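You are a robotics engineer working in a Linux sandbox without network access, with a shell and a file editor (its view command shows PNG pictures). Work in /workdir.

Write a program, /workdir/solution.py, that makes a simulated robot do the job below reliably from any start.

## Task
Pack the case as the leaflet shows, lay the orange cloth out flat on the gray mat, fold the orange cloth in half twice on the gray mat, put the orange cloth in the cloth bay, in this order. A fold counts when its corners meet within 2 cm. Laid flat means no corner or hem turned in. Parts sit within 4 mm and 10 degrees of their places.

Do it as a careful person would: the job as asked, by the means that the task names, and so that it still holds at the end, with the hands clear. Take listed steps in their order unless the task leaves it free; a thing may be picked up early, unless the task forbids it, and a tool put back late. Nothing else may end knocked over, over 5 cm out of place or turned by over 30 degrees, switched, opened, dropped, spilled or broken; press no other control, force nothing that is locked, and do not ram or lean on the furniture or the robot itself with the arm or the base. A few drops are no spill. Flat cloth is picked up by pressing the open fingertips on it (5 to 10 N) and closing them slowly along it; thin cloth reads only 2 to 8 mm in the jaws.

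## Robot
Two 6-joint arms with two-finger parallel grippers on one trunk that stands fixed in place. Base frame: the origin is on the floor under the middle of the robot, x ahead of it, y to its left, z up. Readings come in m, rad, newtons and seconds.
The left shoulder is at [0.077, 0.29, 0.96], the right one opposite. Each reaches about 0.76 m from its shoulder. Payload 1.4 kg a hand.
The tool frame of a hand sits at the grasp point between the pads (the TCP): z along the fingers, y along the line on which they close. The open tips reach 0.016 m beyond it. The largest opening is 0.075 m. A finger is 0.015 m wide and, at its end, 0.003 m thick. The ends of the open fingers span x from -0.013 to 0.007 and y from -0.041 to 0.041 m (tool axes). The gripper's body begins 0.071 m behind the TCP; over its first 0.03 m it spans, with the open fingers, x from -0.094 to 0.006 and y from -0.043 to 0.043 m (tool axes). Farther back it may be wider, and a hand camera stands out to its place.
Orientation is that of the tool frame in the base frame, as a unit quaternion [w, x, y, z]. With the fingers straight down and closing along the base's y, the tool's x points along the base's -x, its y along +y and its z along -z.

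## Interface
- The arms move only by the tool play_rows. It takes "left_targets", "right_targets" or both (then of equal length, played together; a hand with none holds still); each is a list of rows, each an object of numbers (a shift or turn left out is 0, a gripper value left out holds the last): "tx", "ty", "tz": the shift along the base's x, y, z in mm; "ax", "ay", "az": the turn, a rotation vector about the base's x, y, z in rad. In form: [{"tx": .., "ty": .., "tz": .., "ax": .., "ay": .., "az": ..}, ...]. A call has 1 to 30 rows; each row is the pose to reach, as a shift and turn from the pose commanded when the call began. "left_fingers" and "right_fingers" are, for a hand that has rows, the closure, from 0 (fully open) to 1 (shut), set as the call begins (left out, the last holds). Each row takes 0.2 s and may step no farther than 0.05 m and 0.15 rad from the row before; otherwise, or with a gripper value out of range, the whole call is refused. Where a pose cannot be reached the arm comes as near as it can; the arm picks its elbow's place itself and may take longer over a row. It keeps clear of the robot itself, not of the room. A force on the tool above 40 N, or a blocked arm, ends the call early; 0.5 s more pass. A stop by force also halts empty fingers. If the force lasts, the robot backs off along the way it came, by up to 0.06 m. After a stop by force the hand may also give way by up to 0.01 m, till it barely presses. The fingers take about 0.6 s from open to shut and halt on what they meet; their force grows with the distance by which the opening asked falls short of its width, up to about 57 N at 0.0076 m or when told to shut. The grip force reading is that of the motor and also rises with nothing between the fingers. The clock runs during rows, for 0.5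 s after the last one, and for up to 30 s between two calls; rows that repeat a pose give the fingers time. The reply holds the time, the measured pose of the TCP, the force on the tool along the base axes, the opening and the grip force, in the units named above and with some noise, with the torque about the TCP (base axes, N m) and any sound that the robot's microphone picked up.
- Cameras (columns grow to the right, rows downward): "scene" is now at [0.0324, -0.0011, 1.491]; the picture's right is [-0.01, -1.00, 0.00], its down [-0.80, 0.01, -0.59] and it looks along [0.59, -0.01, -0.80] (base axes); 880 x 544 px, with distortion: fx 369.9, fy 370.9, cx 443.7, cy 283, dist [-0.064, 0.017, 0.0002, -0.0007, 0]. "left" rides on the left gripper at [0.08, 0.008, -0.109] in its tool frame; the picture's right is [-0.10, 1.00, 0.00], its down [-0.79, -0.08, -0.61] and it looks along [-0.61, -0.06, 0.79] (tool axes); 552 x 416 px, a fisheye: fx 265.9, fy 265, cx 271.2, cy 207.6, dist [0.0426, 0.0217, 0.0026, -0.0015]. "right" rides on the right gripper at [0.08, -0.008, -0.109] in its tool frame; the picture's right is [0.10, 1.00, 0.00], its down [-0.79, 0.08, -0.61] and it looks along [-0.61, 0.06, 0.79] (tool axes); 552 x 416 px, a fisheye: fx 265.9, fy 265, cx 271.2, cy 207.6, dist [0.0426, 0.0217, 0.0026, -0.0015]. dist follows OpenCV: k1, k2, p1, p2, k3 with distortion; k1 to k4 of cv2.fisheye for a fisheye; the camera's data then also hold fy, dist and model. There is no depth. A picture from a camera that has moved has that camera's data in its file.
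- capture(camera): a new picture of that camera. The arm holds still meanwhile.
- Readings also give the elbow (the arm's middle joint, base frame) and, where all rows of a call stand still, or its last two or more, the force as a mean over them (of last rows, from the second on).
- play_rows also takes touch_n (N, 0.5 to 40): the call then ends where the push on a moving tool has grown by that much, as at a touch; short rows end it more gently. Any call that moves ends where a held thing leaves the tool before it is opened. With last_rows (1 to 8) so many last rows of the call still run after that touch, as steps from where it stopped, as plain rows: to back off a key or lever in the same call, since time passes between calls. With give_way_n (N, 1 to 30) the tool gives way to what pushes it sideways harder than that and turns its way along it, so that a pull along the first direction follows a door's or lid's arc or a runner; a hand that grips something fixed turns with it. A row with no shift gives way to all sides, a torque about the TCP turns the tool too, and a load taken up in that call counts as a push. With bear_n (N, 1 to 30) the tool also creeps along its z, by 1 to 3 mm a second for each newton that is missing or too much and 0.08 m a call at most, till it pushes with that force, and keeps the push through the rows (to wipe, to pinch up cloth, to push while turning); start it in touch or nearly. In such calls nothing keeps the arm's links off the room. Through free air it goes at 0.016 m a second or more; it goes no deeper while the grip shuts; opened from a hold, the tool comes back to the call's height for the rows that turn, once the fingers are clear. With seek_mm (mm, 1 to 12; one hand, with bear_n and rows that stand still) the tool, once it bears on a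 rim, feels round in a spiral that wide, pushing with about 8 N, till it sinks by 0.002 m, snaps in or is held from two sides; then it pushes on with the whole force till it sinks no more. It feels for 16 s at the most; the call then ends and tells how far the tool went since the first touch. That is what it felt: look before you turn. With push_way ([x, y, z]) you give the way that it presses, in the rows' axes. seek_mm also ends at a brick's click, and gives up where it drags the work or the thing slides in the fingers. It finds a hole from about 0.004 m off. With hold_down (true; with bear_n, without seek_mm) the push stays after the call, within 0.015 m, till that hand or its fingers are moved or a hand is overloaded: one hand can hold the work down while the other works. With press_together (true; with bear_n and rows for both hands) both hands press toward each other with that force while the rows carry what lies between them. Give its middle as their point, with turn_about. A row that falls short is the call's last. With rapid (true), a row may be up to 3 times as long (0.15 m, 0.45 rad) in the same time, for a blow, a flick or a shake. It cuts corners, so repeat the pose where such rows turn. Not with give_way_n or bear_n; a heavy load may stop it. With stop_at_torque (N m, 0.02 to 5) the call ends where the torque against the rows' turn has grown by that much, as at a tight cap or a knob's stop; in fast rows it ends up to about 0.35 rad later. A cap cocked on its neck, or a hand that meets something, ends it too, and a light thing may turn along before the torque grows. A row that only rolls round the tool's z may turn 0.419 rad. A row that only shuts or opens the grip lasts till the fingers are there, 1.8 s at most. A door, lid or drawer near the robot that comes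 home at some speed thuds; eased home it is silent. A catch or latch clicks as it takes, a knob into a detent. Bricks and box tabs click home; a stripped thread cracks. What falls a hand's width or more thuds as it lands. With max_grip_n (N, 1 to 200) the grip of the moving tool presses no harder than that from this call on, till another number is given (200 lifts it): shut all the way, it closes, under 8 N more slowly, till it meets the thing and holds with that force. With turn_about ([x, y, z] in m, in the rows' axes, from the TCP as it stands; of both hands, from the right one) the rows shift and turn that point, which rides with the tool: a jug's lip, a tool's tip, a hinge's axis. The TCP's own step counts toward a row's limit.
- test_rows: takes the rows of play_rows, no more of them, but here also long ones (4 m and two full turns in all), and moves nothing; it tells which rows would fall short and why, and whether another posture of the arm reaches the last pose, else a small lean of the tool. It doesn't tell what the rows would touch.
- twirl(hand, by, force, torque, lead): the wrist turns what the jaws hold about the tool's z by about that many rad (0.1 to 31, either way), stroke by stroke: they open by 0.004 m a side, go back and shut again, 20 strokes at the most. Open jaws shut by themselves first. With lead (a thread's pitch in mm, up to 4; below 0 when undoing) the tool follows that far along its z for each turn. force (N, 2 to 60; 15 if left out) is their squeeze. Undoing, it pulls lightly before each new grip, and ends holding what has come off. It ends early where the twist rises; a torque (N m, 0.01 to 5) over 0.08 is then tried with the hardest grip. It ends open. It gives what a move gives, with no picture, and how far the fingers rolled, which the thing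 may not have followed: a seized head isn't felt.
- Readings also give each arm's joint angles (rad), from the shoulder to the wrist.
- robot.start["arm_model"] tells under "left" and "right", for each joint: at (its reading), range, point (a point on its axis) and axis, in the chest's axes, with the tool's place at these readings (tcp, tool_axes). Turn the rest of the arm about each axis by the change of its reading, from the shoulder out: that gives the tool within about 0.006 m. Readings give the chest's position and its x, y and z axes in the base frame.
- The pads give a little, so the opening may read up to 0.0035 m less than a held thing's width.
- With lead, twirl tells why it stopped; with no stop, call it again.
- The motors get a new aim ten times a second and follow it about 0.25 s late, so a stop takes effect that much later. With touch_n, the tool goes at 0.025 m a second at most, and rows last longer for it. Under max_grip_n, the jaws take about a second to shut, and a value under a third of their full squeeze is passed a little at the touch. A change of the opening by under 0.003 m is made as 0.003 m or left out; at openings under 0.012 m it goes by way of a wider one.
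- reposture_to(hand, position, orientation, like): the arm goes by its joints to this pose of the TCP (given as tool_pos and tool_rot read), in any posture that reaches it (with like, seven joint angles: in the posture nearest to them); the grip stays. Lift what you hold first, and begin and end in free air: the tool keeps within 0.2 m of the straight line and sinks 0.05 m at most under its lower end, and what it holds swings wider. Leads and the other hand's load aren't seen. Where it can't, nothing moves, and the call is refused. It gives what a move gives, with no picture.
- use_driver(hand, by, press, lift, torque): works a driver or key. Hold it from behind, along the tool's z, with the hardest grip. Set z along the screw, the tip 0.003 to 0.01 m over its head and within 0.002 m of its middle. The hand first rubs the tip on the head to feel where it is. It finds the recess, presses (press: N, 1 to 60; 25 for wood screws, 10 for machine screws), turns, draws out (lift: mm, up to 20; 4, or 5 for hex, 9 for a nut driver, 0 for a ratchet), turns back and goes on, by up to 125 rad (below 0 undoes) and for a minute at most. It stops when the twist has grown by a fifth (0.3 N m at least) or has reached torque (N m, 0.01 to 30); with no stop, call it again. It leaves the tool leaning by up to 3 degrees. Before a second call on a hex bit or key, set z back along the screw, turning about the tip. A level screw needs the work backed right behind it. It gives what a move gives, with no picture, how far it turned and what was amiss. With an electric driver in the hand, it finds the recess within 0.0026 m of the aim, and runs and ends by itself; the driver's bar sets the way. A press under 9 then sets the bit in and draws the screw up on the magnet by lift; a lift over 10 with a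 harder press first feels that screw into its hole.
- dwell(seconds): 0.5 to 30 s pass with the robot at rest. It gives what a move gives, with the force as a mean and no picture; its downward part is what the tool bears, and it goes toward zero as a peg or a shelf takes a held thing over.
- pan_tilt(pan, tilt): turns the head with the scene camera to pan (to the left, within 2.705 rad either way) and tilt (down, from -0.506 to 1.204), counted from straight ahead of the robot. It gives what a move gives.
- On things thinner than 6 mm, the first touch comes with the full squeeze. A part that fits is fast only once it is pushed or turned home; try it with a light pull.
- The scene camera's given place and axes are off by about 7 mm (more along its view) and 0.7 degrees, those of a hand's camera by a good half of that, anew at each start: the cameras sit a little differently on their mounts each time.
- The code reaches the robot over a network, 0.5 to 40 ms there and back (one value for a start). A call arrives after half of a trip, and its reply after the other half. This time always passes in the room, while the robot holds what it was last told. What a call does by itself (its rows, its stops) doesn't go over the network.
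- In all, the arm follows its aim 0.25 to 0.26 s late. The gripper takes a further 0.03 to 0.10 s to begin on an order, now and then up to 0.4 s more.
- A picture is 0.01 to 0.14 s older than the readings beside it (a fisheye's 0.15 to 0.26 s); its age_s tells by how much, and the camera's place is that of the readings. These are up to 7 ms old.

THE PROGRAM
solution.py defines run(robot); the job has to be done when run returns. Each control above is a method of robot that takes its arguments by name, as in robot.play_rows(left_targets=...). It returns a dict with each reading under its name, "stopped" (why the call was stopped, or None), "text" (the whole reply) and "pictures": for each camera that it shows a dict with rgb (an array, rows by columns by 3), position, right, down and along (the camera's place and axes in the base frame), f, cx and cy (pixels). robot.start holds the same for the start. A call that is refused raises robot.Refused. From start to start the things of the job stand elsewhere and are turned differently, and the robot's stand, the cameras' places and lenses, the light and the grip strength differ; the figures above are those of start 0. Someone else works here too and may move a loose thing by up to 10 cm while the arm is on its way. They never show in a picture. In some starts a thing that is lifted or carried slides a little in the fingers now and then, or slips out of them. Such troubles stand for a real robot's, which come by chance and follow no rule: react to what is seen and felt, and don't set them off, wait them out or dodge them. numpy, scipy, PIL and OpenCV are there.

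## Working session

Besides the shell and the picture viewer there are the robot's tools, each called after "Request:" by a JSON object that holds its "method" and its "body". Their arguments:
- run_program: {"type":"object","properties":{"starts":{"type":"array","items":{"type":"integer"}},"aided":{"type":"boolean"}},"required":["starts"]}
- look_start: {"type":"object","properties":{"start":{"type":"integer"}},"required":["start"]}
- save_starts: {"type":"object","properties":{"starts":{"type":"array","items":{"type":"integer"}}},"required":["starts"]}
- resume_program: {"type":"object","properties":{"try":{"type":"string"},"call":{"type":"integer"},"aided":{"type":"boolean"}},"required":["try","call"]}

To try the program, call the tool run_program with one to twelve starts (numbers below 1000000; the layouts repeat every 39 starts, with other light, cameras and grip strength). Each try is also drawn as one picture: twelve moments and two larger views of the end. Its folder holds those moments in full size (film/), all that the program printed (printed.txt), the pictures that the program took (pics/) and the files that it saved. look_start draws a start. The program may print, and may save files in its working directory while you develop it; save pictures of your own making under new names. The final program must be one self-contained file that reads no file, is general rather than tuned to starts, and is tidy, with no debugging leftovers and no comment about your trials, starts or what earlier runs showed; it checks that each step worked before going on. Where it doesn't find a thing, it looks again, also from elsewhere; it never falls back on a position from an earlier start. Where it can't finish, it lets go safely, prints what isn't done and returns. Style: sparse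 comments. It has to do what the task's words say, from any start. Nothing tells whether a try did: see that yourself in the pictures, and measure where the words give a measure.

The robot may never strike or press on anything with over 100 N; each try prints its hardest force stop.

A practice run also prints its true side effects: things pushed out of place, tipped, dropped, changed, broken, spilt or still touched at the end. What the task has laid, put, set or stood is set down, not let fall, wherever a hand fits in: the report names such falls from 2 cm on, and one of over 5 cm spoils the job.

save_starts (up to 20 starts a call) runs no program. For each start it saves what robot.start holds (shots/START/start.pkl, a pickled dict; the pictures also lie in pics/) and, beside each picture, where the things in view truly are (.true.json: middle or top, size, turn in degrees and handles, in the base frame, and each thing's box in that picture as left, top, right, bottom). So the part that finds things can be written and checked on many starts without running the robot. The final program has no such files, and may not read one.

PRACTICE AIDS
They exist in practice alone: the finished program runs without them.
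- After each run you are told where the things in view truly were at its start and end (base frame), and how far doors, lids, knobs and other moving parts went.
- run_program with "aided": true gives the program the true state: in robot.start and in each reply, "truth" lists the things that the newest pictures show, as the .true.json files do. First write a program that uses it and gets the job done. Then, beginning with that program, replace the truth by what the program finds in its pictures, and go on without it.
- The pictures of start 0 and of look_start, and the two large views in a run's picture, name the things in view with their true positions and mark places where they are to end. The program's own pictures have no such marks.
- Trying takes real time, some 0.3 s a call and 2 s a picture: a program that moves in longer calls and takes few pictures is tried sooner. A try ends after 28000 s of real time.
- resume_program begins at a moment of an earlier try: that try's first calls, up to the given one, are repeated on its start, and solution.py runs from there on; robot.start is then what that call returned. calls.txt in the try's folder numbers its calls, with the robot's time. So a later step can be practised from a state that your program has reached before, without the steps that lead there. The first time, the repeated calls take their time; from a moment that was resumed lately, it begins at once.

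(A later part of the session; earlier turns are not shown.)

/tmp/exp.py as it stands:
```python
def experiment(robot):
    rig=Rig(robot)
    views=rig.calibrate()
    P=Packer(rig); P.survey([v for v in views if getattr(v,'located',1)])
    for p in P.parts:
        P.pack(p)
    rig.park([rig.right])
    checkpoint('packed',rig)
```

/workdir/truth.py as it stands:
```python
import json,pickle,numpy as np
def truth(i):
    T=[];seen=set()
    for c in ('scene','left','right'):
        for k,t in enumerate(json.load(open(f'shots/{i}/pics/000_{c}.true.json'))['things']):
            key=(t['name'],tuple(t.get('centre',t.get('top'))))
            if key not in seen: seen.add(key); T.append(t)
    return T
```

```bash
cd /workdir && cat src/b_edges.py src/e_find.py devtail.py dev.py mk.sh
```

```text
# An edge is a row of: point, tangent, outward way, change of tones going outward (zero: any), facing.
# It shows where the eye is on its outward side (facing 1), on its inward side (-1) or always (0).
BRIGHTER, DARKER, LESS_RED, GREENER, ANY = (1, 0, 0), (-1, 0, 0), (0, -3, 0), (0, 0, 6), (0, 0, 0)
TONE_WEIGHTS = np.array([1, 3, 3], np.float32)


def line_edge(a, b, outward, change, count, facing=0):
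    a, b = np.asarray(a, float), np.asarray(b, float)
    along = (np.arange(count)[:, None] + 0.5) / count
    return np.c_[a + (b - a) * along, np.tile(np.r_[unit(b - a), outward, change, facing], (count, 1))]


def ring_edge(centre, radius, change, count, facing=0):
    angle = np.arange(count) * 2 * np.pi / count
    out = np.c_[np.cos(angle), np.sin(angle), 0 * angle]
    return np.c_[centre + radius * out, np.cross(UP, out), out, np.tile(np.r_[change, facing], (count, 1))]


def box_edges(centre, half, z, change, step, facing=0):
    (x, y), (a, b) = centre, half
    sides = []
    for s in (-1, 1):
        sides.append(line_edge((x + s * a, y - 0.9 * b, z), (x + s * a, y + 0.9 * b, z), (s, 0, 0), change,
                               int(1.8 * b / step), facing))
        sides.append(line_edge((x - 0.9 * a, y + s * b, z), (x + 0.9 * a, y + s * b, z), (0, s, 0), change,
                               int(1.8 * a / step), facing))
    return np.vstack(sides)


def placed(edges, T):
    R = T[:3, :3].T
    return np.c_[apply(T, edges[:, :3]), edges[:, 3:6] @ R, edges[:, 6:9] @ R, edges[:, 9:]]


def shown(view, edges):
    """The edges that the view should show, their pixels and their outward normals in the picture."""
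    pixels = view.project(edges[:, :3])
    keep = view.sees(pixels, 5) & (edges[:, 12] * np.sum((view.eye - edges[:, :3]) * edges[:, 6:9], 1) >= 0)
    edges, pixels = edges[keep], pixels[keep]
    tangent = unit(view.project(edges[:, :3] + 1e-4 * edges[:, 3:6]) - pixels)
    normal = np.c_[-tangent[:, 1], tangent[:, 0]]
    way = np.sum(normal * (view.project(edges[:, :3] + 1e-4 * edges[:, 6:9]) - pixels), 1)
    return edges, pixels, normal * np.where(way < 0, -1, 1)[:, None]


def pixel_rates(view, points, pivot):
    """How the points' pixels move with a nudge of their body about the pivot: (n, 2, 6)."""
    pixels = view.project(points)
    shift = np.stack([view.project(points + 1e-5 * axis) - pixels for axis in np.eye(3)], -1) / 1e-5
    return np.concatenate([shift, np.cross((points - pivot)[:, None], shift)], -1)


def contrast(slope, change):
    """Strength of the edges, given the tones' slopes going outward."""
    return np.where(change.any(-1), np.sum(slope * change, -1), np.linalg.norm(slope * TONE_WEIGHTS, axis=-1))


def snap(view, edges, pixels, normal, reach):
    """The pixel where each edge truly is within reach, and how sure that is."""
    steps = np.arange(-reach - 1, reach + 1.01, 0.5)
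    tangent = np.c_[normal[:, 1], -normal[:, 0]]
    probes = (pixels[:, None, None] + steps[:, None, None] * normal[:, None, None]
              + vec(-1, 0, 1)[:, None] * tangent[:, None, None])
    profile = sample(view.tones(0.8), probes).mean(2)
    profile[..., 0] /= profile[..., 0].mean(1, keepdims=True)
    strength = contrast(profile[:, 2:] - profile[:, :-2], edges[:, None, 9:12])
    steps = steps[1:-1]
    best = np.argmax((strength * np.exp(-0.5 * (steps / reach) ** 2))[:, 1:-1], 1) + 1
    before, peak, after = (strength[np.arange(len(best)), best + k] for k in (-1, 0, 1))
    found = (peak >= before) & (peak >= after) & (peak > 0.03)
    offset = np.where(found, steps[best] + 0.25 * (before - after) / np.minimum(before - 2 * peak + after, -1e-9), 0)
    return pixels + offset[:, None] * normal, found * np.minimum(peak / 0.1, 1.0)


def slopes(image):
    image = np.dstack([np.log(image[..., 0]), image[..., 1:]])
    return cv2.Sobel(image, -1, 1, 0) / 8, cv2.Sobel(image, -1, 0, 1) / 8


def search_pose(views, edges_of, T, cov, draws=2500):
    """A rough pose of a body: random trials from cov, narrowed down round by round."""
    rng = np.random.default_rng(0)
    start, spread, prior = T, cov, np.linalg.inv(cov)
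    for blur in (3.0, 2.0, 1.5):
        steps = rng.standard_normal((draws, 6)) @ np.linalg.cholesky(spread).T
        steps[0] = 0
        away = steps + gap(start, T)
        score = -0.3 * np.sum(away @ prior * away, 1)
        for view in views:
            edges, pixels, normal = shown(view, edges_of(T, view))
            pick = np.linspace(0, len(edges) - 1, min(len(edges), 130)).astype(int)
            edges, pixels, normal = edges[pick], pixels[pick], normal[pick]
            if len(edges):
                moved = pixels + np.tensordot(steps, pixel_rates(view, edges[:, :3], T[:3, 3]), (1, 2))
                across, down = slopes(view.tones(blur))
                slope = sample(across, moved) * normal[:, :1] + sample(down, moved) * normal[:, 1:]
                score += (np.tanh(contrast(slope, edges[:, 9:12]) * blur / 0.1) * view.sees(moved, 0)).sum(1)
        best = steps[np.argsort(-score)[:25]]
        T = nudged(T, best[0])
        spread = 0.5 * np.cov(best.T) + 0.02 * spread
        draws = max(draws // 2, 500)
    return T


class Fit:
    """The pose of a body, fitted to its edges in some views, near a prior pose with covariance cov."""

    def __init__(self, views, edges_of, T, cov, reaches=(5, 3, 2), prior=None):
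        prior, stiffness = T if prior is None else prior, np.linalg.inv(cov)
        self.information, self.matched, self.expected = np.zeros((6, 6)), 0.0, 0
        for reach in reaches:
            pairs = []
            for view in views:
                edges, pixels, normal = shown(view, edges_of(T, view))
                if len(edges):
                    pairs.append((view, apply(inverse(T), edges[:, :3]), normal,
                                  *snap(view, edges, pixels, normal, reach)))
            for _ in range(3 if pairs else 0):
                rows, misses, weights = [], [], []
                for view, own, normal, found, sure in pairs:
                    points = apply(T, own)
                    rows.append(np.einsum("nk,nkj->nj", normal, pixel_rates(view, points, T[:3, 3])))
                    misses.append(np.sum((found - view.project(points)) * normal, 1))
                    weights.append(sure)
                J, miss, sure = np.vstack(rows), np.concatenate(misses), np.concatenate(weights)
                weight = sure / (1 + (miss / (0.4 * reach)) ** 2) ** 2 / (0.25 * reach) ** 2
                self.information = J.T @ (J * weight[:, None])
                T = nudged(T, np.linalg.solve(self.information + stiffness,
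                                              J.T @ (weight * miss) + stiffness @ gap(T, prior)))
                self.matched, self.expected = float(np.sum(sure * (np.abs(miss) < 0.8))), len(miss)
        self.T, self.share = T, self.matched / max(self.expected, 1)
        self.cov = np.linalg.inv(self.information + stiffness)


def spread(shift, turn):
    """Covariance of a pose from its spreads in place and in turn, each one number or three."""
    return np.diag(np.r_[np.ones(3) * shift, np.ones(3) * turn] ** 2)


def from_above(view, image, z, xs, ys):
    """The image redrawn on a level plane, and which of those points the view sees."""
    X, Y = np.meshgrid(xs, ys, indexing="ij")
    pixels = view.project(np.stack([X, Y, np.full_like(X, z)], -1))
    return sample(image, pixels), view.sees(pixels)


def find_flat(view, edges):
    """The place and turn on the table at which a flat body's edges fit best."""
    step, pad = 0.004, 75
    xs, ys = np.arange(-0.15, 1.05, step), np.arange(-0.95, 0.95, step)
    image, seen = from_above(view, view.tones(1.5), np.median(edges[:, 2]), xs, ys)
    along_y, along_x = (s * seen[..., None] for s in slopes(cv2.GaussianBlur(image, (0, 0), 0.8)))
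    best = (-np.inf, None)
    for yaw in np.arange(-0.6, 0.61, 0.04):
        score, maps = 0.0, {}
        for edge in placed(edges[::3], pose(np.zeros(3), rot_z(yaw))):
            angle = round(np.arctan2(edge[7], edge[6]) / 0.4) * 0.4
            key = (angle, *edge[9:12])
            if key not in maps:
                slope = along_x * np.float32(np.cos(angle)) + along_y * np.float32(np.sin(angle))
                maps[key] = np.tanh(slope @ edge[9:12].astype(np.float32) / 0.05)
            i, j = np.round(edge[:2] / step).astype(int) + pad
            score = score + maps[key][i:i + len(xs) - 2 * pad, j:j + len(ys) - 2 * pad]
        i, j = np.unravel_index(np.argmax(score), score.shape)
        if score[i, j] > best[0]:
            best = (score[i, j], pose((xs[i + pad], ys[j + pad], 0.0), rot_z(yaw)))
    return best[1]


# The fixtures, each about its own middle, at their heights over the floor.
TABLE_Z, BOARD_Z, BAY_Z, FOAM_Z, RIM_Z = 0.740, 0.749, 0.753, 0.7703, 0.7728
MAT_HALF, BOARD_HALF, CASE_HALF = vec(0.18, 0.20), vec(0.16, 0.185), vec(0.1555, 0.1026)
TABLE, TABLE_HALF = vec(0.123, -0.14), vec(0.327, 0.597)
POCKETS = {"cleaner bottle": (-0.0555, 0.0698, 0.0176), "oil bottle": (-0.0555, 0.0179, 0.0126),
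           "swab tube": (-0.0555, -0.0310, 0.0151), "head brush": (-0.0555, -0.0760, 0.0111)}
TALL_PEG, SHORT_PEG, PEG_RADIUS = vec(-0.1183, 0.0671, 0.799), vec(-0.1183, 0.0073, 0.783), 0.010
SLOT, SLOT_HALF = vec(-0.1184, -0.0581), vec(0.0118, 0.0347)
FOAM, FOAM_HALF = vec(-0.0888, 0.0), vec(0.0634, 0.0994)
BAY, BAY_HALF = vec(0.063, 0.0), vec(0.088, 0.098)
FIXTURES = {
    "case": np.vstack(
        [ring_edge(vec(x, y, FOAM_Z), r, BRIGHTER, 28) for x, y, r in POCKETS.values()]
        + [box_edges(SLOT, SLOT_HALF, FOAM_Z, BRIGHTER, 0.0035),
           box_edges(FOAM, FOAM_HALF, FOAM_Z, DARKER, 0.007),
           box_edges((0.0, 0.0), CASE_HALF, RIM_Z, BRIGHTER, 0.009, -1)]),
    "board": np.vstack([box_edges((0.0, 0.0), BOARD_HALF, BOARD_Z, LESS_RED, 0.008, -1),
                        box_edges((0.0, 0.0), BOARD_HALF, TABLE_Z, LESS_RED, 0.008, 1)]),
    "mat": box_edges((0.0, 0.0), MAT_HALF, TABLE_Z, GREENER, 0.01),
}


class Site:
    """Where the case, its board and the mat are. Everything else is measured against them."""

    def __init__(self, view):
        self.poses = {name: find_flat(view, edges) for name, edges in FIXTURES.items()}
        for reaches in ((6, 4, 3), (3, 2), (2,)):
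            shares = self.adjust([view], reaches)
        self.found = min(shares.values()) > 0.2

    def adjust(self, views, reaches=(3, 2), doubt=spread(0.012, 0.015)):
        """Fits the fixtures' places and the views' poses to one another; returns how well each fixture shows."""
        pivot = pose(apply(self.poses["case"], TABLE_Z * UP))
        size, cov, flat = 3 * len(self.poses), spread(0.01, 0.03), np.eye(6)[:, [0, 1, 5]]
        H = np.diag(np.r_[np.tile([1e4, 1e4, 1e3], len(self.poses)), np.tile(1 / np.diag(doubt), len(views))])
        g, shares = np.zeros(len(H)), dict.fromkeys(self.poses, 0.0)
        for (b, name), (v, view) in itertools.product(enumerate(self.poses), enumerate(views)):
            edges = placed(self.own_edges(name, view), inverse(pivot) @ self.poses[name])
            fit = Fit([view], lambda T, _: placed(edges, T), pivot, cov, reaches)
            if fit.matched > 12:
                A = np.zeros((6, len(H)))
                A[:, 3 * b:3 * b + 3], A[:, size + 6 * v:size + 6 * v + 6] = flat, -np.eye(6)
                H += A.T @ fit.information @ A
                g += A.T @ np.linalg.solve(fit.cov, gap(pivot, fit.T))
                shares[name] = max(shares[name], fit.share)
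        steps = np.linalg.solve(H, g)
        for b, name in enumerate(self.poses):
            self.poses[name] = nudged(pivot, flat @ steps[3 * b:3 * b + 3]) @ inverse(pivot) @ self.poses[name]
        for view, step in zip(views, steps[size:].reshape(-1, 6)):
            view.T = nudged(pivot, step) @ inverse(pivot) @ view.T
        return shares

    def own_edges(self, name, view):
        edges = FIXTURES[name]
        if name == "case":
            return edges
        points = apply(self.poses[name], edges[:, :3])
        sight = points + (view.eye - points) * ((RIM_Z - points[:, 2]) / (view.eye[2] - points[:, 2]))[:, None]
        return edges[~self.within("case", points, CASE_HALF + 0.006) & ~self.within("case", sight, CASE_HALF + 0.003)]

    def within(self, name, points, half):
        return (np.abs(apply(inverse(self.poses[name]), points)[..., :2]) < half).all(-1)

    def on_table(self, points, margin=0.0):
        own = apply(inverse(self.poses["mat"]), points)[..., :2]
        return (np.abs(own - TABLE) < TABLE_HALF - margin).all(-1)

    def locate(self, view, pivot, cov, reaches=(4, 3, 2), search=False):
        """Moves the view's camera to where the fixtures' edges say it is; cov is its doubt about the pivot."""
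        T = pose(pivot)
        edges = np.vstack([placed(self.own_edges(name, view), inverse(T) @ P) for name, P in self.poses.items()])

        def edges_of(moved, _):
            return placed(edges, moved)

        fit = Fit([view], edges_of, search_pose([view], edges_of, T, cov) if search else T, cov, reaches, T)
        fit.good = fit.matched > 30 and fit.share > 0.25
        if fit.good:
            view.T = T @ inverse(fit.T) @ view.T
        return fit

    def floor(self, points):
        """Height of what lies under these points."""
        z = np.where(self.within("board", points, BOARD_HALF), BOARD_Z, TABLE_Z)
        z = np.where(self.within("case", points, CASE_HALF), RIM_Z, z)
        own = apply(inverse(self.poses["case"]), points)[..., :2]
        z = np.where((np.abs(own - FOAM) < FOAM_HALF).all(-1), FOAM_Z, z)
        return np.where((np.abs(own - BAY) < BAY_HALF).all(-1), BAY_Z, z)


# Colours of faces that look up, in white light: log brightness, log red/green, log blue/green; spreads of the last two.
PAINTS = {
    "amber": (5.0, 0.40, -0.72, 0.12, 0.25), "black": (4.1, 0.05, -0.08, 0.18, 0.2),
    "blue": (4.8, -0.21, 0.26, 0.1, 0.11), "brown": (4.35, 0.28, -0.30, 0.1, 0.1),
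    "cream": (5.35, 0.05, -0.12, 0.08, 0.12), "green": (4.62, -0.47, -0.39, 0.22, 0.1),
    "purple": (4.8, 0.2, 0.4, 0.1, 0.16), "red": (4.68, 0.77, -0.17, 0.24, 0.1),
    "sky": (5.2, -0.15, 0.14, 0.08, 0.08), "steel": (5.2, 0.04, -0.04, 0.09, 0.09),
    "tan": (5.0, 0.17, -0.35, 0.1, 0.1), "white": (5.35, 0.02, -0.06, 0.06, 0.07),
    "table": (4.64, -0.18, -0.155, 0.06, 0.05), "board": (5.04, 0.17, -0.315, 0.04, 0.05),
    "mat": (4.72, 0.0, 0.0, 0.035, 0.035), "case": (4.45, 0.0, 0.0, 0.035, 0.035)}
GROUNDS = ("table", "board", "mat", "case")
SIDE_LIGHT, CLUTTER = vec(-0.65, 0.04, -0.1), 0.05


def density(shade, paint, aside=0.0):
    """How likely a paint looks like this; aside runs from 0 for a face that looks up to 1 for an upright one."""
    paint, aside = np.asarray(paint, np.float32), np.asarray(aside, np.float32)
    power, volume = 0.0, 15.7
    for k, width in enumerate((0.28 + 0.14 * aside, paint[..., 3] + 0.02 * aside, paint[..., 4] + 0.03 * aside)):
        power = power + ((shade[..., k] - paint[..., k] - np.float32(SIDE_LIGHT[k]) * aside) / width) ** 2
        volume = volume * width
    return np.exp(-0.5 * power) / volume


def shades(view, site):
    """The picture in the measures of PAINTS, balanced on the fixtures; how likely it is bare ground; and the room."""
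    if view.shades is None:
        log = np.log(cv2.GaussianBlur(view.rgb.astype(np.float32), (0, 0), 0.8) + 8)
        image = np.dstack([log.mean(2), log[..., 0] - log[..., 1], log[..., 2] - log[..., 1]])
        pixels = np.dstack(np.meshgrid(np.arange(1.5, view.width, 4), np.arange(1.5, view.height, 4)))
        points, rim = view.on_plane(pixels, TABLE_Z), view.on_plane(pixels, RIM_Z)
        beyond = ~site.on_table(points)
        ground = np.select([site.within("case", rim, CASE_HALF) | site.within("case", points, CASE_HALF),
                            site.within("board", points, BOARD_HALF), site.within("mat", points, MAT_HALF)], [3, 1, 2])
        known = view.sees(pixels) & ~beyond & (apply(inverse(site.poses["case"]), points)[..., 0] < 0.18)
        if known.any():
            expected = np.array([PAINTS[name][:3] for name in GROUNDS])[ground[known]]
            image -= np.median(sample(image, pixels[known]) - expected, 0)

        def enlarged(mask):
            return cv2.resize(cv2.dilate(mask.astype(np.float32), np.ones((3, 3))), (view.width, view.height))

        bare = sum(density(image, PAINTS[name]) * (0.01 + enlarged(ground == k)) for k, name in enumerate(GROUNDS))
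        view.shades = np.dstack([image, bare / 2, enlarged(beyond)])
    return view.shades


def odds(shade, paint, aside):
    """From -1 where a pixel shows ground to 1 where it shows the paint."""
    ratio = (density(shade, paint, aside) + CLUTTER) / (shade[..., 3] + CLUTTER)
    return np.clip(np.log(ratio) / 3, -1, 1 - 0.85 * shade[..., 4])


def likeness(views, site, shape, poses, every=1, above=0.0):
    """How well the views show the shape's colours at each of the poses, and how many views' worth of it is in sight."""
    poses = np.asarray(poses, np.float32).reshape(-1, 4, 4)
    turn = poses[:, :3, :3].transpose(0, 2, 1)
    points, normals = shape.skin[::every] @ turn + poses[:, None, :3, 3], shape.normals[::every] @ turn
    paints = np.array([PAINTS[name] for name in shape.skin_paints[::every]])
    counted = (normals[..., 2] > (0.7 if isinstance(shape, Block) else -2)) & (points[..., 2] > above)
    total, sight = 0.0, 0.0
    for view in views:
        pixels = view.project(points)
        weight = np.maximum(np.sum(normals * unit(view.eye - points), -1) - 0.15, 0) * counted
        weight *= view.sees(pixels) / (weight.sum(1, keepdims=True) + 1e-6)
        score = odds(sample(shades(view, site), pixels), paints, np.minimum(1 - normals[..., 2], 1))
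        total, sight = total + np.sum(weight * score, 1), sight + weight.sum(1)
    return total / (sight + 0.3), sight


class Sighting:
    """A part's pose, fitted to its edges near a guess, and a score of how well the views bear it out."""

    def __init__(self, views, site, shape, T, cov, reaches=(4, 3, 2), search=False, above=0.0):
        middle = pose(shape.height / 2 * UP)

        def edges_of(M, view):
            edges = shape.edges(M @ inverse(middle), view)
            return edges[edges[:, 2] > above]

        start = search_pose(views, edges_of, T @ middle, cov, 1200) if search else T @ middle
        self.fit = Fit(views, edges_of, start, cov, reaches, T @ middle)
        self.T, self.centre = self.fit.T @ inverse(middle), self.fit.T[:3, 3]
        self.colour, self.sight = (float(v[0]) for v in likeness(views, site, shape, self.T, above=above))
        self.score = min(self.colour, 0.5 + 0.2 * self.colour) + self.fit.share


def settled(site, shape, T):
    """The ways in which the part could rest near this pose, flat or tipped over an edge, each with its doubt."""
    axis = int(np.argmax(np.abs(T[2, :3])))
    upright = axis == 2 or isinstance(shape, Block)
    up = T[:3, axis] * np.sign(T[2, axis]) if upright else unit(UP - T[2, 2] * T[:3, 2])
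    centre = apply(T, shape.height / 2 * UP)
    flat = pose(centre, rot(unit(np.cross(up, UP)) * np.arccos(min(up[2], 1))) @ T[:3, :3])
    hull = apply(flat, shape.hull - shape.height / 2 * UP)
    hull = hull[hull[:, 2] < hull[:, 2].min() + 0.002]
    slants = np.mgrid[-0.44:0.45:0.04, -0.44:0.45:0.04].reshape(2, -1).T
    lifts = np.max(site.floor(hull) - hull[:, 2] - slants @ (hull - centre)[:, :2].T, 1)
    ways = []
    rests = {(lifts[k], *slants[k]) for weight in 0.003 * np.vstack([np.eye(2), -np.eye(2)])
             for k in [np.argmin(lifts + slants @ weight)]} | {(site.floor(centre) - hull[:, 2].min(), 0.0, 0.0)}
    for lift, along_x, along_y in np.unique(np.round(list(rests), 4), axis=0):
        tipped = np.hypot(along_x, along_y) > 0.01
        rest = nudged(flat, vec(0, 0, lift, along_y, -along_x, 0)) @ pose(-shape.height / 2 * UP)
        tilt = 0.05 if tipped else 0.004 if upright else 0.02
        ways.append((rest, spread((0.004, 0.004, 0.002 if tipped else 0.0005), (tilt, tilt, 0.15))))
    return ways


def sight_near(views, site, shape, T, search=True):
    """The best sighting of a part that rests near this pose."""
    for reaches in ((4, 3), (3, 2)):
        sighting = max((Sighting(views, site, shape, *way, reaches, search) for way in settled(site, shape, T)),
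                       key=lambda s: s.score)
        T, search = sighting.T, False
    return sighting


def seek(views, site, shape, spots):
    """Sightings of a part at or near these spots of the table, the best first."""
    rng = np.random.default_rng(0)
    presence, sight = 0.0, 0.3
    for view in views:
        pixels = view.project(spots + 0.014 * UP)
        shade, seen = sample(shades(view, site), pixels), view.sees(pixels)
        presence = presence + seen * np.max([odds(shade, PAINTS[p], 0.4) for p in set(shape.skin_paints)], 0)
        sight = sight + seen
    order = np.argsort(-presence / sight)
    seeds = spots[order[apart(spots[order, :2], 0.02)]]
    sightings = []
    for rest, period in shape.rests():
        def poses_of(rows):
            T = np.tile(np.eye(4), (len(rows), 1, 1))
            T[:, :3, :3] = Rotation.from_rotvec(rows[:, 2:] * UP).as_matrix()
            T[:, :2, 3] = rows[:, :2]
            T[:, 2, 3] = site.floor(T[:, :3, 3])
            return T @ rest

        rows = np.c_[seeds[:, :2], np.zeros(len(seeds))]
        for scatter, count in ((0.012, 5000 if period else 1500), (0.005, 1200), (0.002, 800)):
            rows = np.vstack([rows, rows[rng.integers(len(rows), size=count)]
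                              + rng.standard_normal((count, 3)) * scatter * (1, 1, 30 * bool(period))])
            rows[:, 2] += rng.uniform(0, period, len(rows)) * (scatter > 0.01)
            rows = rows[np.argsort(-likeness(views, site, shape, poses_of(rows), 3 if scatter > 0.004 else 1)[0])]
            ends = np.c_[rows[:, :2], np.cos(rows[:, 2:]) * 0.02, np.sin(rows[:, 2:]) * 0.02]
            rows = rows[apart(ends if period > np.pi else rows[:, :2], 0.03, 20)]
        scores = likeness(views, site, shape, poses_of(rows[:5]))[0]
        sightings += [sight_near(views, site, shape, T, False) for T in poses_of(rows[:5])[scores > 0.15]]
    sightings.sort(key=lambda sighting: -sighting.score)
    sightings += [sight_near(views, site, shape, sighting.T) for sighting in sightings[:2]]
    return sorted(sightings, key=lambda sighting: -sighting.score)


def apart(points, distance, most=40):
    """Indices of the first points that keep this distance from all that were taken before them."""
    taken, free = [], np.ones(len(points), bool)
    while free.any() and len(taken) < most:
        taken.append(int(np.argmax(free)))
        free &= np.linalg.norm(points - points[taken[-1]], axis=1) > distance
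    return taken


def table_spots(site, x=(-0.2, 0.21), y=(-0.41, -0.11)):
    spots = apply(site.poses["case"], np.mgrid[x[0]:x[1]:0.004, y[0]:y[1]:0.004, :1].reshape(3, -1).T)
    spots[:, 2] = site.floor(spots)
    return spots

# ---- dev only ----
import pickle, time as _time, traceback, os
_LOG=open('log.txt','w')
_now=[0.0,0]
def log(*a):
    _LOG.write('[%d %.0fs] '%(_now[1],_now[0])+' '.join(np.array2string(x,precision=4,suppress_small=True,max_line_width=250) if isinstance(x,np.ndarray) else ('%.4f'%x if isinstance(x,float) else str(x)) for x in a)+'\n'); _LOG.flush()
class Tap:
    def __init__(s,robot):
        s.r=robot; s.start=robot.start; s.Refused=robot.Refused; s.rec=[]; s.truth=robot.start.get('truth'); s.hook=None
    def __getattr__(s,n):
        f=getattr(s.r,n)
        def g(**k):
            _now[1]+=1
            r=f(**k); _now[0]=r.get('time',_now[0])
            if r.get('truth'): s.truth=r['truth']
            if r.get('stopped'): log('  STOP',r['stopped'][:110])
            s.rec.append((n,k,r)); return r
        return g
def checkpoint(name,rig,**extra):
    rb=rig.robot; rig.robot=None
    try: pickle.dump((_now[1],dict(site=rig.site.__dict__,fix=rig.scene_fix,arms={n:{k:v for k,v in a.__dict__.items() if k!='chain'} for n,a in rig.arms.items()},start=rb.start0 if 'start0' in rb.__dict__ else rb.start,extra=extra)),open('cp_%s.pkl'%name,'wb'))
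    finally: rig.robot=rb
    log('checkpoint',name,'call',_now[1])
def restore(robot,path):
    n,d=pickle.load(open(path,'rb')); now=robot.start; robot.start=d['start']; robot.start0=d['start']; rig=Rig(robot); _now[1]=n
    rig.site=Site.__new__(Site); rig.site.__dict__.update(d['site']); rig.scene_fix=d['fix']
    for k,a in rig.arms.items(): a.__dict__.update(d['arms'][k])
    return rig,d['extra']
def run(robot):
    robot=Tap(robot); t=_time.time()
    try: experiment(robot)
    except Exception:
        log(traceback.format_exc()); print(traceback.format_exc()[-600:])
    finally:
        log('wall',_time.time()-t); pickle.dump((robot.start,robot.rec),open('rec.pkl','wb'))
def pack_views(views): return [{k:v for k,v in w.__dict__.items() if k not in ('_tones','shades')} for w in views]
def unpack_views(ds):
    out=[]
    for d in ds:
        v=View.__new__(View); v.__dict__.update(d); v._tones={}; v.shades=None; out.append(v)
    return out
import sys,glob,pickle,time,os
src=''.join(open(f).read() for f in sorted(glob.glob('/workdir/src/[a-y]_*.py')))
open('/tmp/lib_all.py','w').write(src)
exec(compile(src,'/tmp/lib_all.py','exec'))
np.set_printoptions(precision=4,suppress=True,linewidth=200)
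from truth import truth
def unpack_views(ds):
    out=[]
    for d in ds:
        v=View.__new__(View); v.__dict__.update(d); v._tones={}; v.shades=None; out.append(v)
    return out
def load_cp(path):
    n,d=pickle.load(open(path,'rb'))
    site=Site.__new__(Site); site.__dict__.update(d['site'])
    return site,unpack_views(d['extra'].get('views',[])),d
def tile(ims,cols,out):
    h=max(i.shape[0] for i in ims); w=max(i.shape[1] for i in ims)
    ims=[cv2.copyMakeBorder(i,0,h-i.shape[0],0,w-i.shape[1],0) for i in ims]
    while len(ims)%cols: ims.append(ims[0]*0)
    cv2.imwrite(out,np.vstack([np.hstack(ims[i:i+cols]) for i in range(0,len(ims),cols)])[...,::-1])
TRUE_NAMES={'head cleaner bottle':'cleaner bottle'}
def true_parts(s,site,T=None):
    T=T or truth(s%39); C=site.poses['case']; off=-vec(*[t for t in truth(s%39) if t['name']=='tape care case'][0]['centre'][:2],0)
    out={}
    for t in T:
        n=TRUE_NAMES.get(t['name'],t['name'])
        if n=='leader roll': n='red leader roll' if 'red leader roll' not in out else 'green leader roll'
        if n in SHAPES and n not in out: out[n]=(apply(C,t['centre']+off),np.radians(t['yaw'])+rotvec(C[:3,:3])[2],t['tilt'])
    return out
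STARTS=(0,1,4,7,8,11,14,19,25,32,33,35)
def log(*a):
    if os.environ.get('L'): print(*a)
class FakeRobot:
    Refused=RuntimeError
    def __init__(s,start): s.start=start
def load_rig(path):
    site,views,d=load_cp(path); rig=Rig(FakeRobot(d['start'])); rig.site=site; rig.scene_fix=d['fix']
    for k,a in rig.arms.items(): a.__dict__.update(d['arms'][k])
    return rig,views,d
#!/bin/bash
cat /workdir/src/[a-y]_*.py /workdir/devtail.py $1 > /workdir/solution.py; python3 -m py_compile /workdir/solution.py; date
```

```bash
cd /workdir && ./mk.sh /tmp/exp.py
```

```text
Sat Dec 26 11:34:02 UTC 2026
```

Request:
{"method": "run_program", "body": {"starts": [0,4,35]}}

```text
start 0: the program ran to its end; ended at 565 s after 323 calls; force stops 0; side effects: none; picture: runs/010_start0/film.png
truly, at the start (base frame, m): splicing block middle [0.3, -0.381, 0.764], turned 5.0 degrees; leader roll middle [0.418, -0.372, 0.757], turned 75.0 degrees; leader roll middle [0.411, -0.461, 0.753], turned 178.0 degrees; splicing roll middle [0.31, -0.53, 0.748], turned -111.0 degrees; head brush middle [0.58, -0.435, 0.784], turned 35.0 degrees; oil bottle middle [0.572, -0.343, 0.786], turned -160.0 degrees; head cleaner bottle middle [0.491, -0.483, 0.778], turned -9.0 degrees; swab tube middle [0.572, -0.527, 0.779], turned 74.0 degrees; orange cloth middle [0.459, 0.244, 0.753], its own corners [[0.447, 0.353, 0.746], [0.47, 0.293, 0.741], [0.539, 0.15, 0.746], [0.383, 0.254, 0.741]], 29% lying open; gray mat top [0.445, 0.14, 0.74], turned -90.0 degrees; cloth bay top [0.508, -0.182, 0.753], turned -90.0 degrees; case board middle [0.445, -0.26, 0.744], turned -90.0 degrees; tape care case middle [0.445, -0.182, 0.774], turned -90.0 degrees
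truly, at the end (base frame, m): splicing block middle [0.336, -0.229, 0.786], turned 89.0 degrees; leader roll middle [0.326, -0.114, 0.779], turned 135.0 degrees; leader roll middle [0.411, -0.461, 0.753], turned 178.0 degrees; splicing roll middle [0.327, -0.173, 0.779], turned -69.0 degrees; head brush middle [0.394, -0.329, 0.784], turned 11.0 degrees; oil bottle middle [0.305, -0.539, 0.777], turned 144.0 degrees; head cleaner bottle middle [0.491, -0.483, 0.778], turned -9.0 degrees; swab tube middle [0.572, -0.527, 0.779], turned 74.0 degrees; orange cloth middle [0.459, 0.244, 0.753], its own corners [[0.447, 0.353, 0.746], [0.47, 0.293, 0.741], [0.539, 0.15, 0.746], [0.383, 0.254, 0.741]], 29% lying open; gray mat top [0.445, 0.14, 0.74], turned -90.0 degrees; cloth bay top [0.509, -0.182, 0.753], turned -90.0 degrees; case board middle [0.445, -0.26, 0.744], turned -90.0 degrees; tape care case middle [0.446, -0.182, 0.774], turned -90.0 degrees; blue t-shirt middle [0.735, -0.446, 0.775], its own corners (two of the hem, then the upper outer ends) [[0.73, -0.527, 0.742], [0.712, -0.451, 0.741], [0.833, -0.43, 0.741], [0.662, -0.507, 0.743]], the middle of its top edge [0.788, -0.355, 0.742], 17% lying open; case leaflet middle [0.751, -0.054, 0.873], turned -88.0 degrees
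Traceback (most recent call last):
  File "solution.py", line 1693, in run
    try: experiment(robot)
         ~~~~~~~~~~^^^^^^^
  File "solution.py", line 1709, in experiment
    P.pack(p)
    ~~~~~~^^^
  File "solution.py", line 1653, in pack
    raise Unfinished("the %s is not packed" % part.name)
<run_path>.Unfinished: the splicing block is not packed

start 4: the program ran to its end; ended at 395 s after 271 calls; force stops 0; side effects: none; picture: runs/010_start4/film.png
truly, at the start (base frame, m): splicing block middle [0.289, -0.515, 0.761], turned -138.0 degrees; leader roll middle [0.519, -0.376, 0.757], turned -172.0 degrees; leader roll middle [0.383, -0.537, 0.748], turned 70.0 degrees; splicing roll middle [0.512, -0.541, 0.748], turned -126.0 degrees; head brush middle [0.44, -0.449, 0.784], turned -168.0 degrees; oil bottle middle [0.449, -0.583, 0.777], turned -101.0 degrees; head cleaner bottle middle [0.427, -0.373, 0.787], turned -105.0 degrees; swab tube middle [0.365, -0.408, 0.788], turned 50.0 degrees; orange cloth middle [0.349, 0.141, 0.754], its own corners [[0.34, 0.259, 0.741], [0.364, 0.176, 0.741], [0.417, 0.072, 0.741], [0.421, 0.143, 0.741]], 25% lying open; gray mat top [0.395, 0.09, 0.74], turned -90.0 degrees; cloth bay top [0.458, -0.232, 0.753], turned -90.0 degrees; case board middle [0.395, -0.31, 0.744], turned -90.0 degrees; tape care case middle [0.395, -0.232, 0.774], turned -90.0 degrees
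truly, at the end (base frame, m): splicing block middle [0.276, -0.288, 0.777], turned 90.0 degrees; leader roll middle [0.276, -0.164, 0.779], turned -112.0 degrees; leader roll middle [0.276, -0.164, 0.795], turned 98.0 degrees; splicing roll middle [0.276, -0.224, 0.779], turned -86.0 degrees; head brush middle [0.338, -0.308, 0.788], turned -168.0 degrees; oil bottle middle [0.339, -0.213, 0.79], turned -115.0 degrees; head cleaner bottle middle [0.34, -0.161, 0.791], turned -59.0 degrees; swab tube middle [0.338, -0.264, 0.792], turned 131.0 degrees; orange cloth middle [0.349, 0.141, 0.754], its own corners [[0.34, 0.259, 0.741], [0.364, 0.176, 0.741], [0.417, 0.072, 0.741], [0.421, 0.143, 0.741]], 25% lying open; gray mat top [0.395, 0.09, 0.74], turned -90.0 degrees; cloth bay top [0.459, -0.232, 0.753], turned -90.0 degrees; case board middle [0.395, -0.31, 0.744], turned -90.0 degrees; tape care case middle [0.395, -0.232, 0.774], turned -90.0 degrees

start 35: the program ran to its end; ended at 620 s after 369 calls; force stops 0; side effects: none; picture: runs/010_start35/film.png
truly, at the start (base frame, m): splicing block middle [0.459, -0.424, 0.764], turned -54.0 degrees; leader roll middle [0.365, -0.576, 0.748], turned -30.0 degrees; leader roll middle [0.291, -0.551, 0.748], turned 4.0 degrees; splicing roll middle [0.246, -0.44, 0.757], turned -20.0 degrees; head brush middle [0.412, -0.542, 0.75], turned 1.0 degrees; oil bottle middle [0.516, -0.422, 0.786], turned 9.0 degrees; head cleaner bottle middle [0.372, -0.403, 0.787], turned -74.0 degrees; swab tube middle [0.535, -0.558, 0.779], turned -32.0 degrees; orange cloth middle [0.346, 0.196, 0.755], its own corners [[0.345, 0.312, 0.743], [0.368, 0.236, 0.741], [0.418, 0.099, 0.743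], [0.278, 0.21, 0.741]], 28% lying open; gray mat top [0.395, 0.09, 0.74], turned -90.0 degrees; cloth bay top [0.458, -0.232, 0.753], turned -90.0 degrees; case board middle [0.395, -0.31, 0.744], turned -90.0 degrees; tape care case middle [0.395, -0.232, 0.774], turned -90.0 degrees
truly, at the end (base frame, m): splicing block middle [0.276, -0.289, 0.768], turned -90.0 degrees; leader roll middle [0.277, -0.164, 0.779], turned 9.0 degrees; leader roll middle [0.277, -0.164, 0.795], turned 51.0 degrees; splicing roll middle [0.277, -0.225, 0.779], turned 56.0 degrees; head brush middle [0.339, -0.308, 0.788], turned -28.0 degrees; oil bottle middle [0.339, -0.213, 0.79], turned -13.0 degrees; head cleaner bottle middle [0.339, -0.163, 0.791], turned -18.0 degrees; swab tube middle [0.34, -0.262, 0.792], turned 57.0 degrees; orange cloth middle [0.346, 0.196, 0.755], its own corners [[0.345, 0.312, 0.743], [0.368, 0.236, 0.741], [0.418, 0.099, 0.743], [0.278, 0.21, 0.741]], 28% lying open; gray mat top [0.395, 0.09, 0.74], turned -90.0 degrees; cloth bay top [0.459, -0.232, 0.753], turned -90.0 degrees
```

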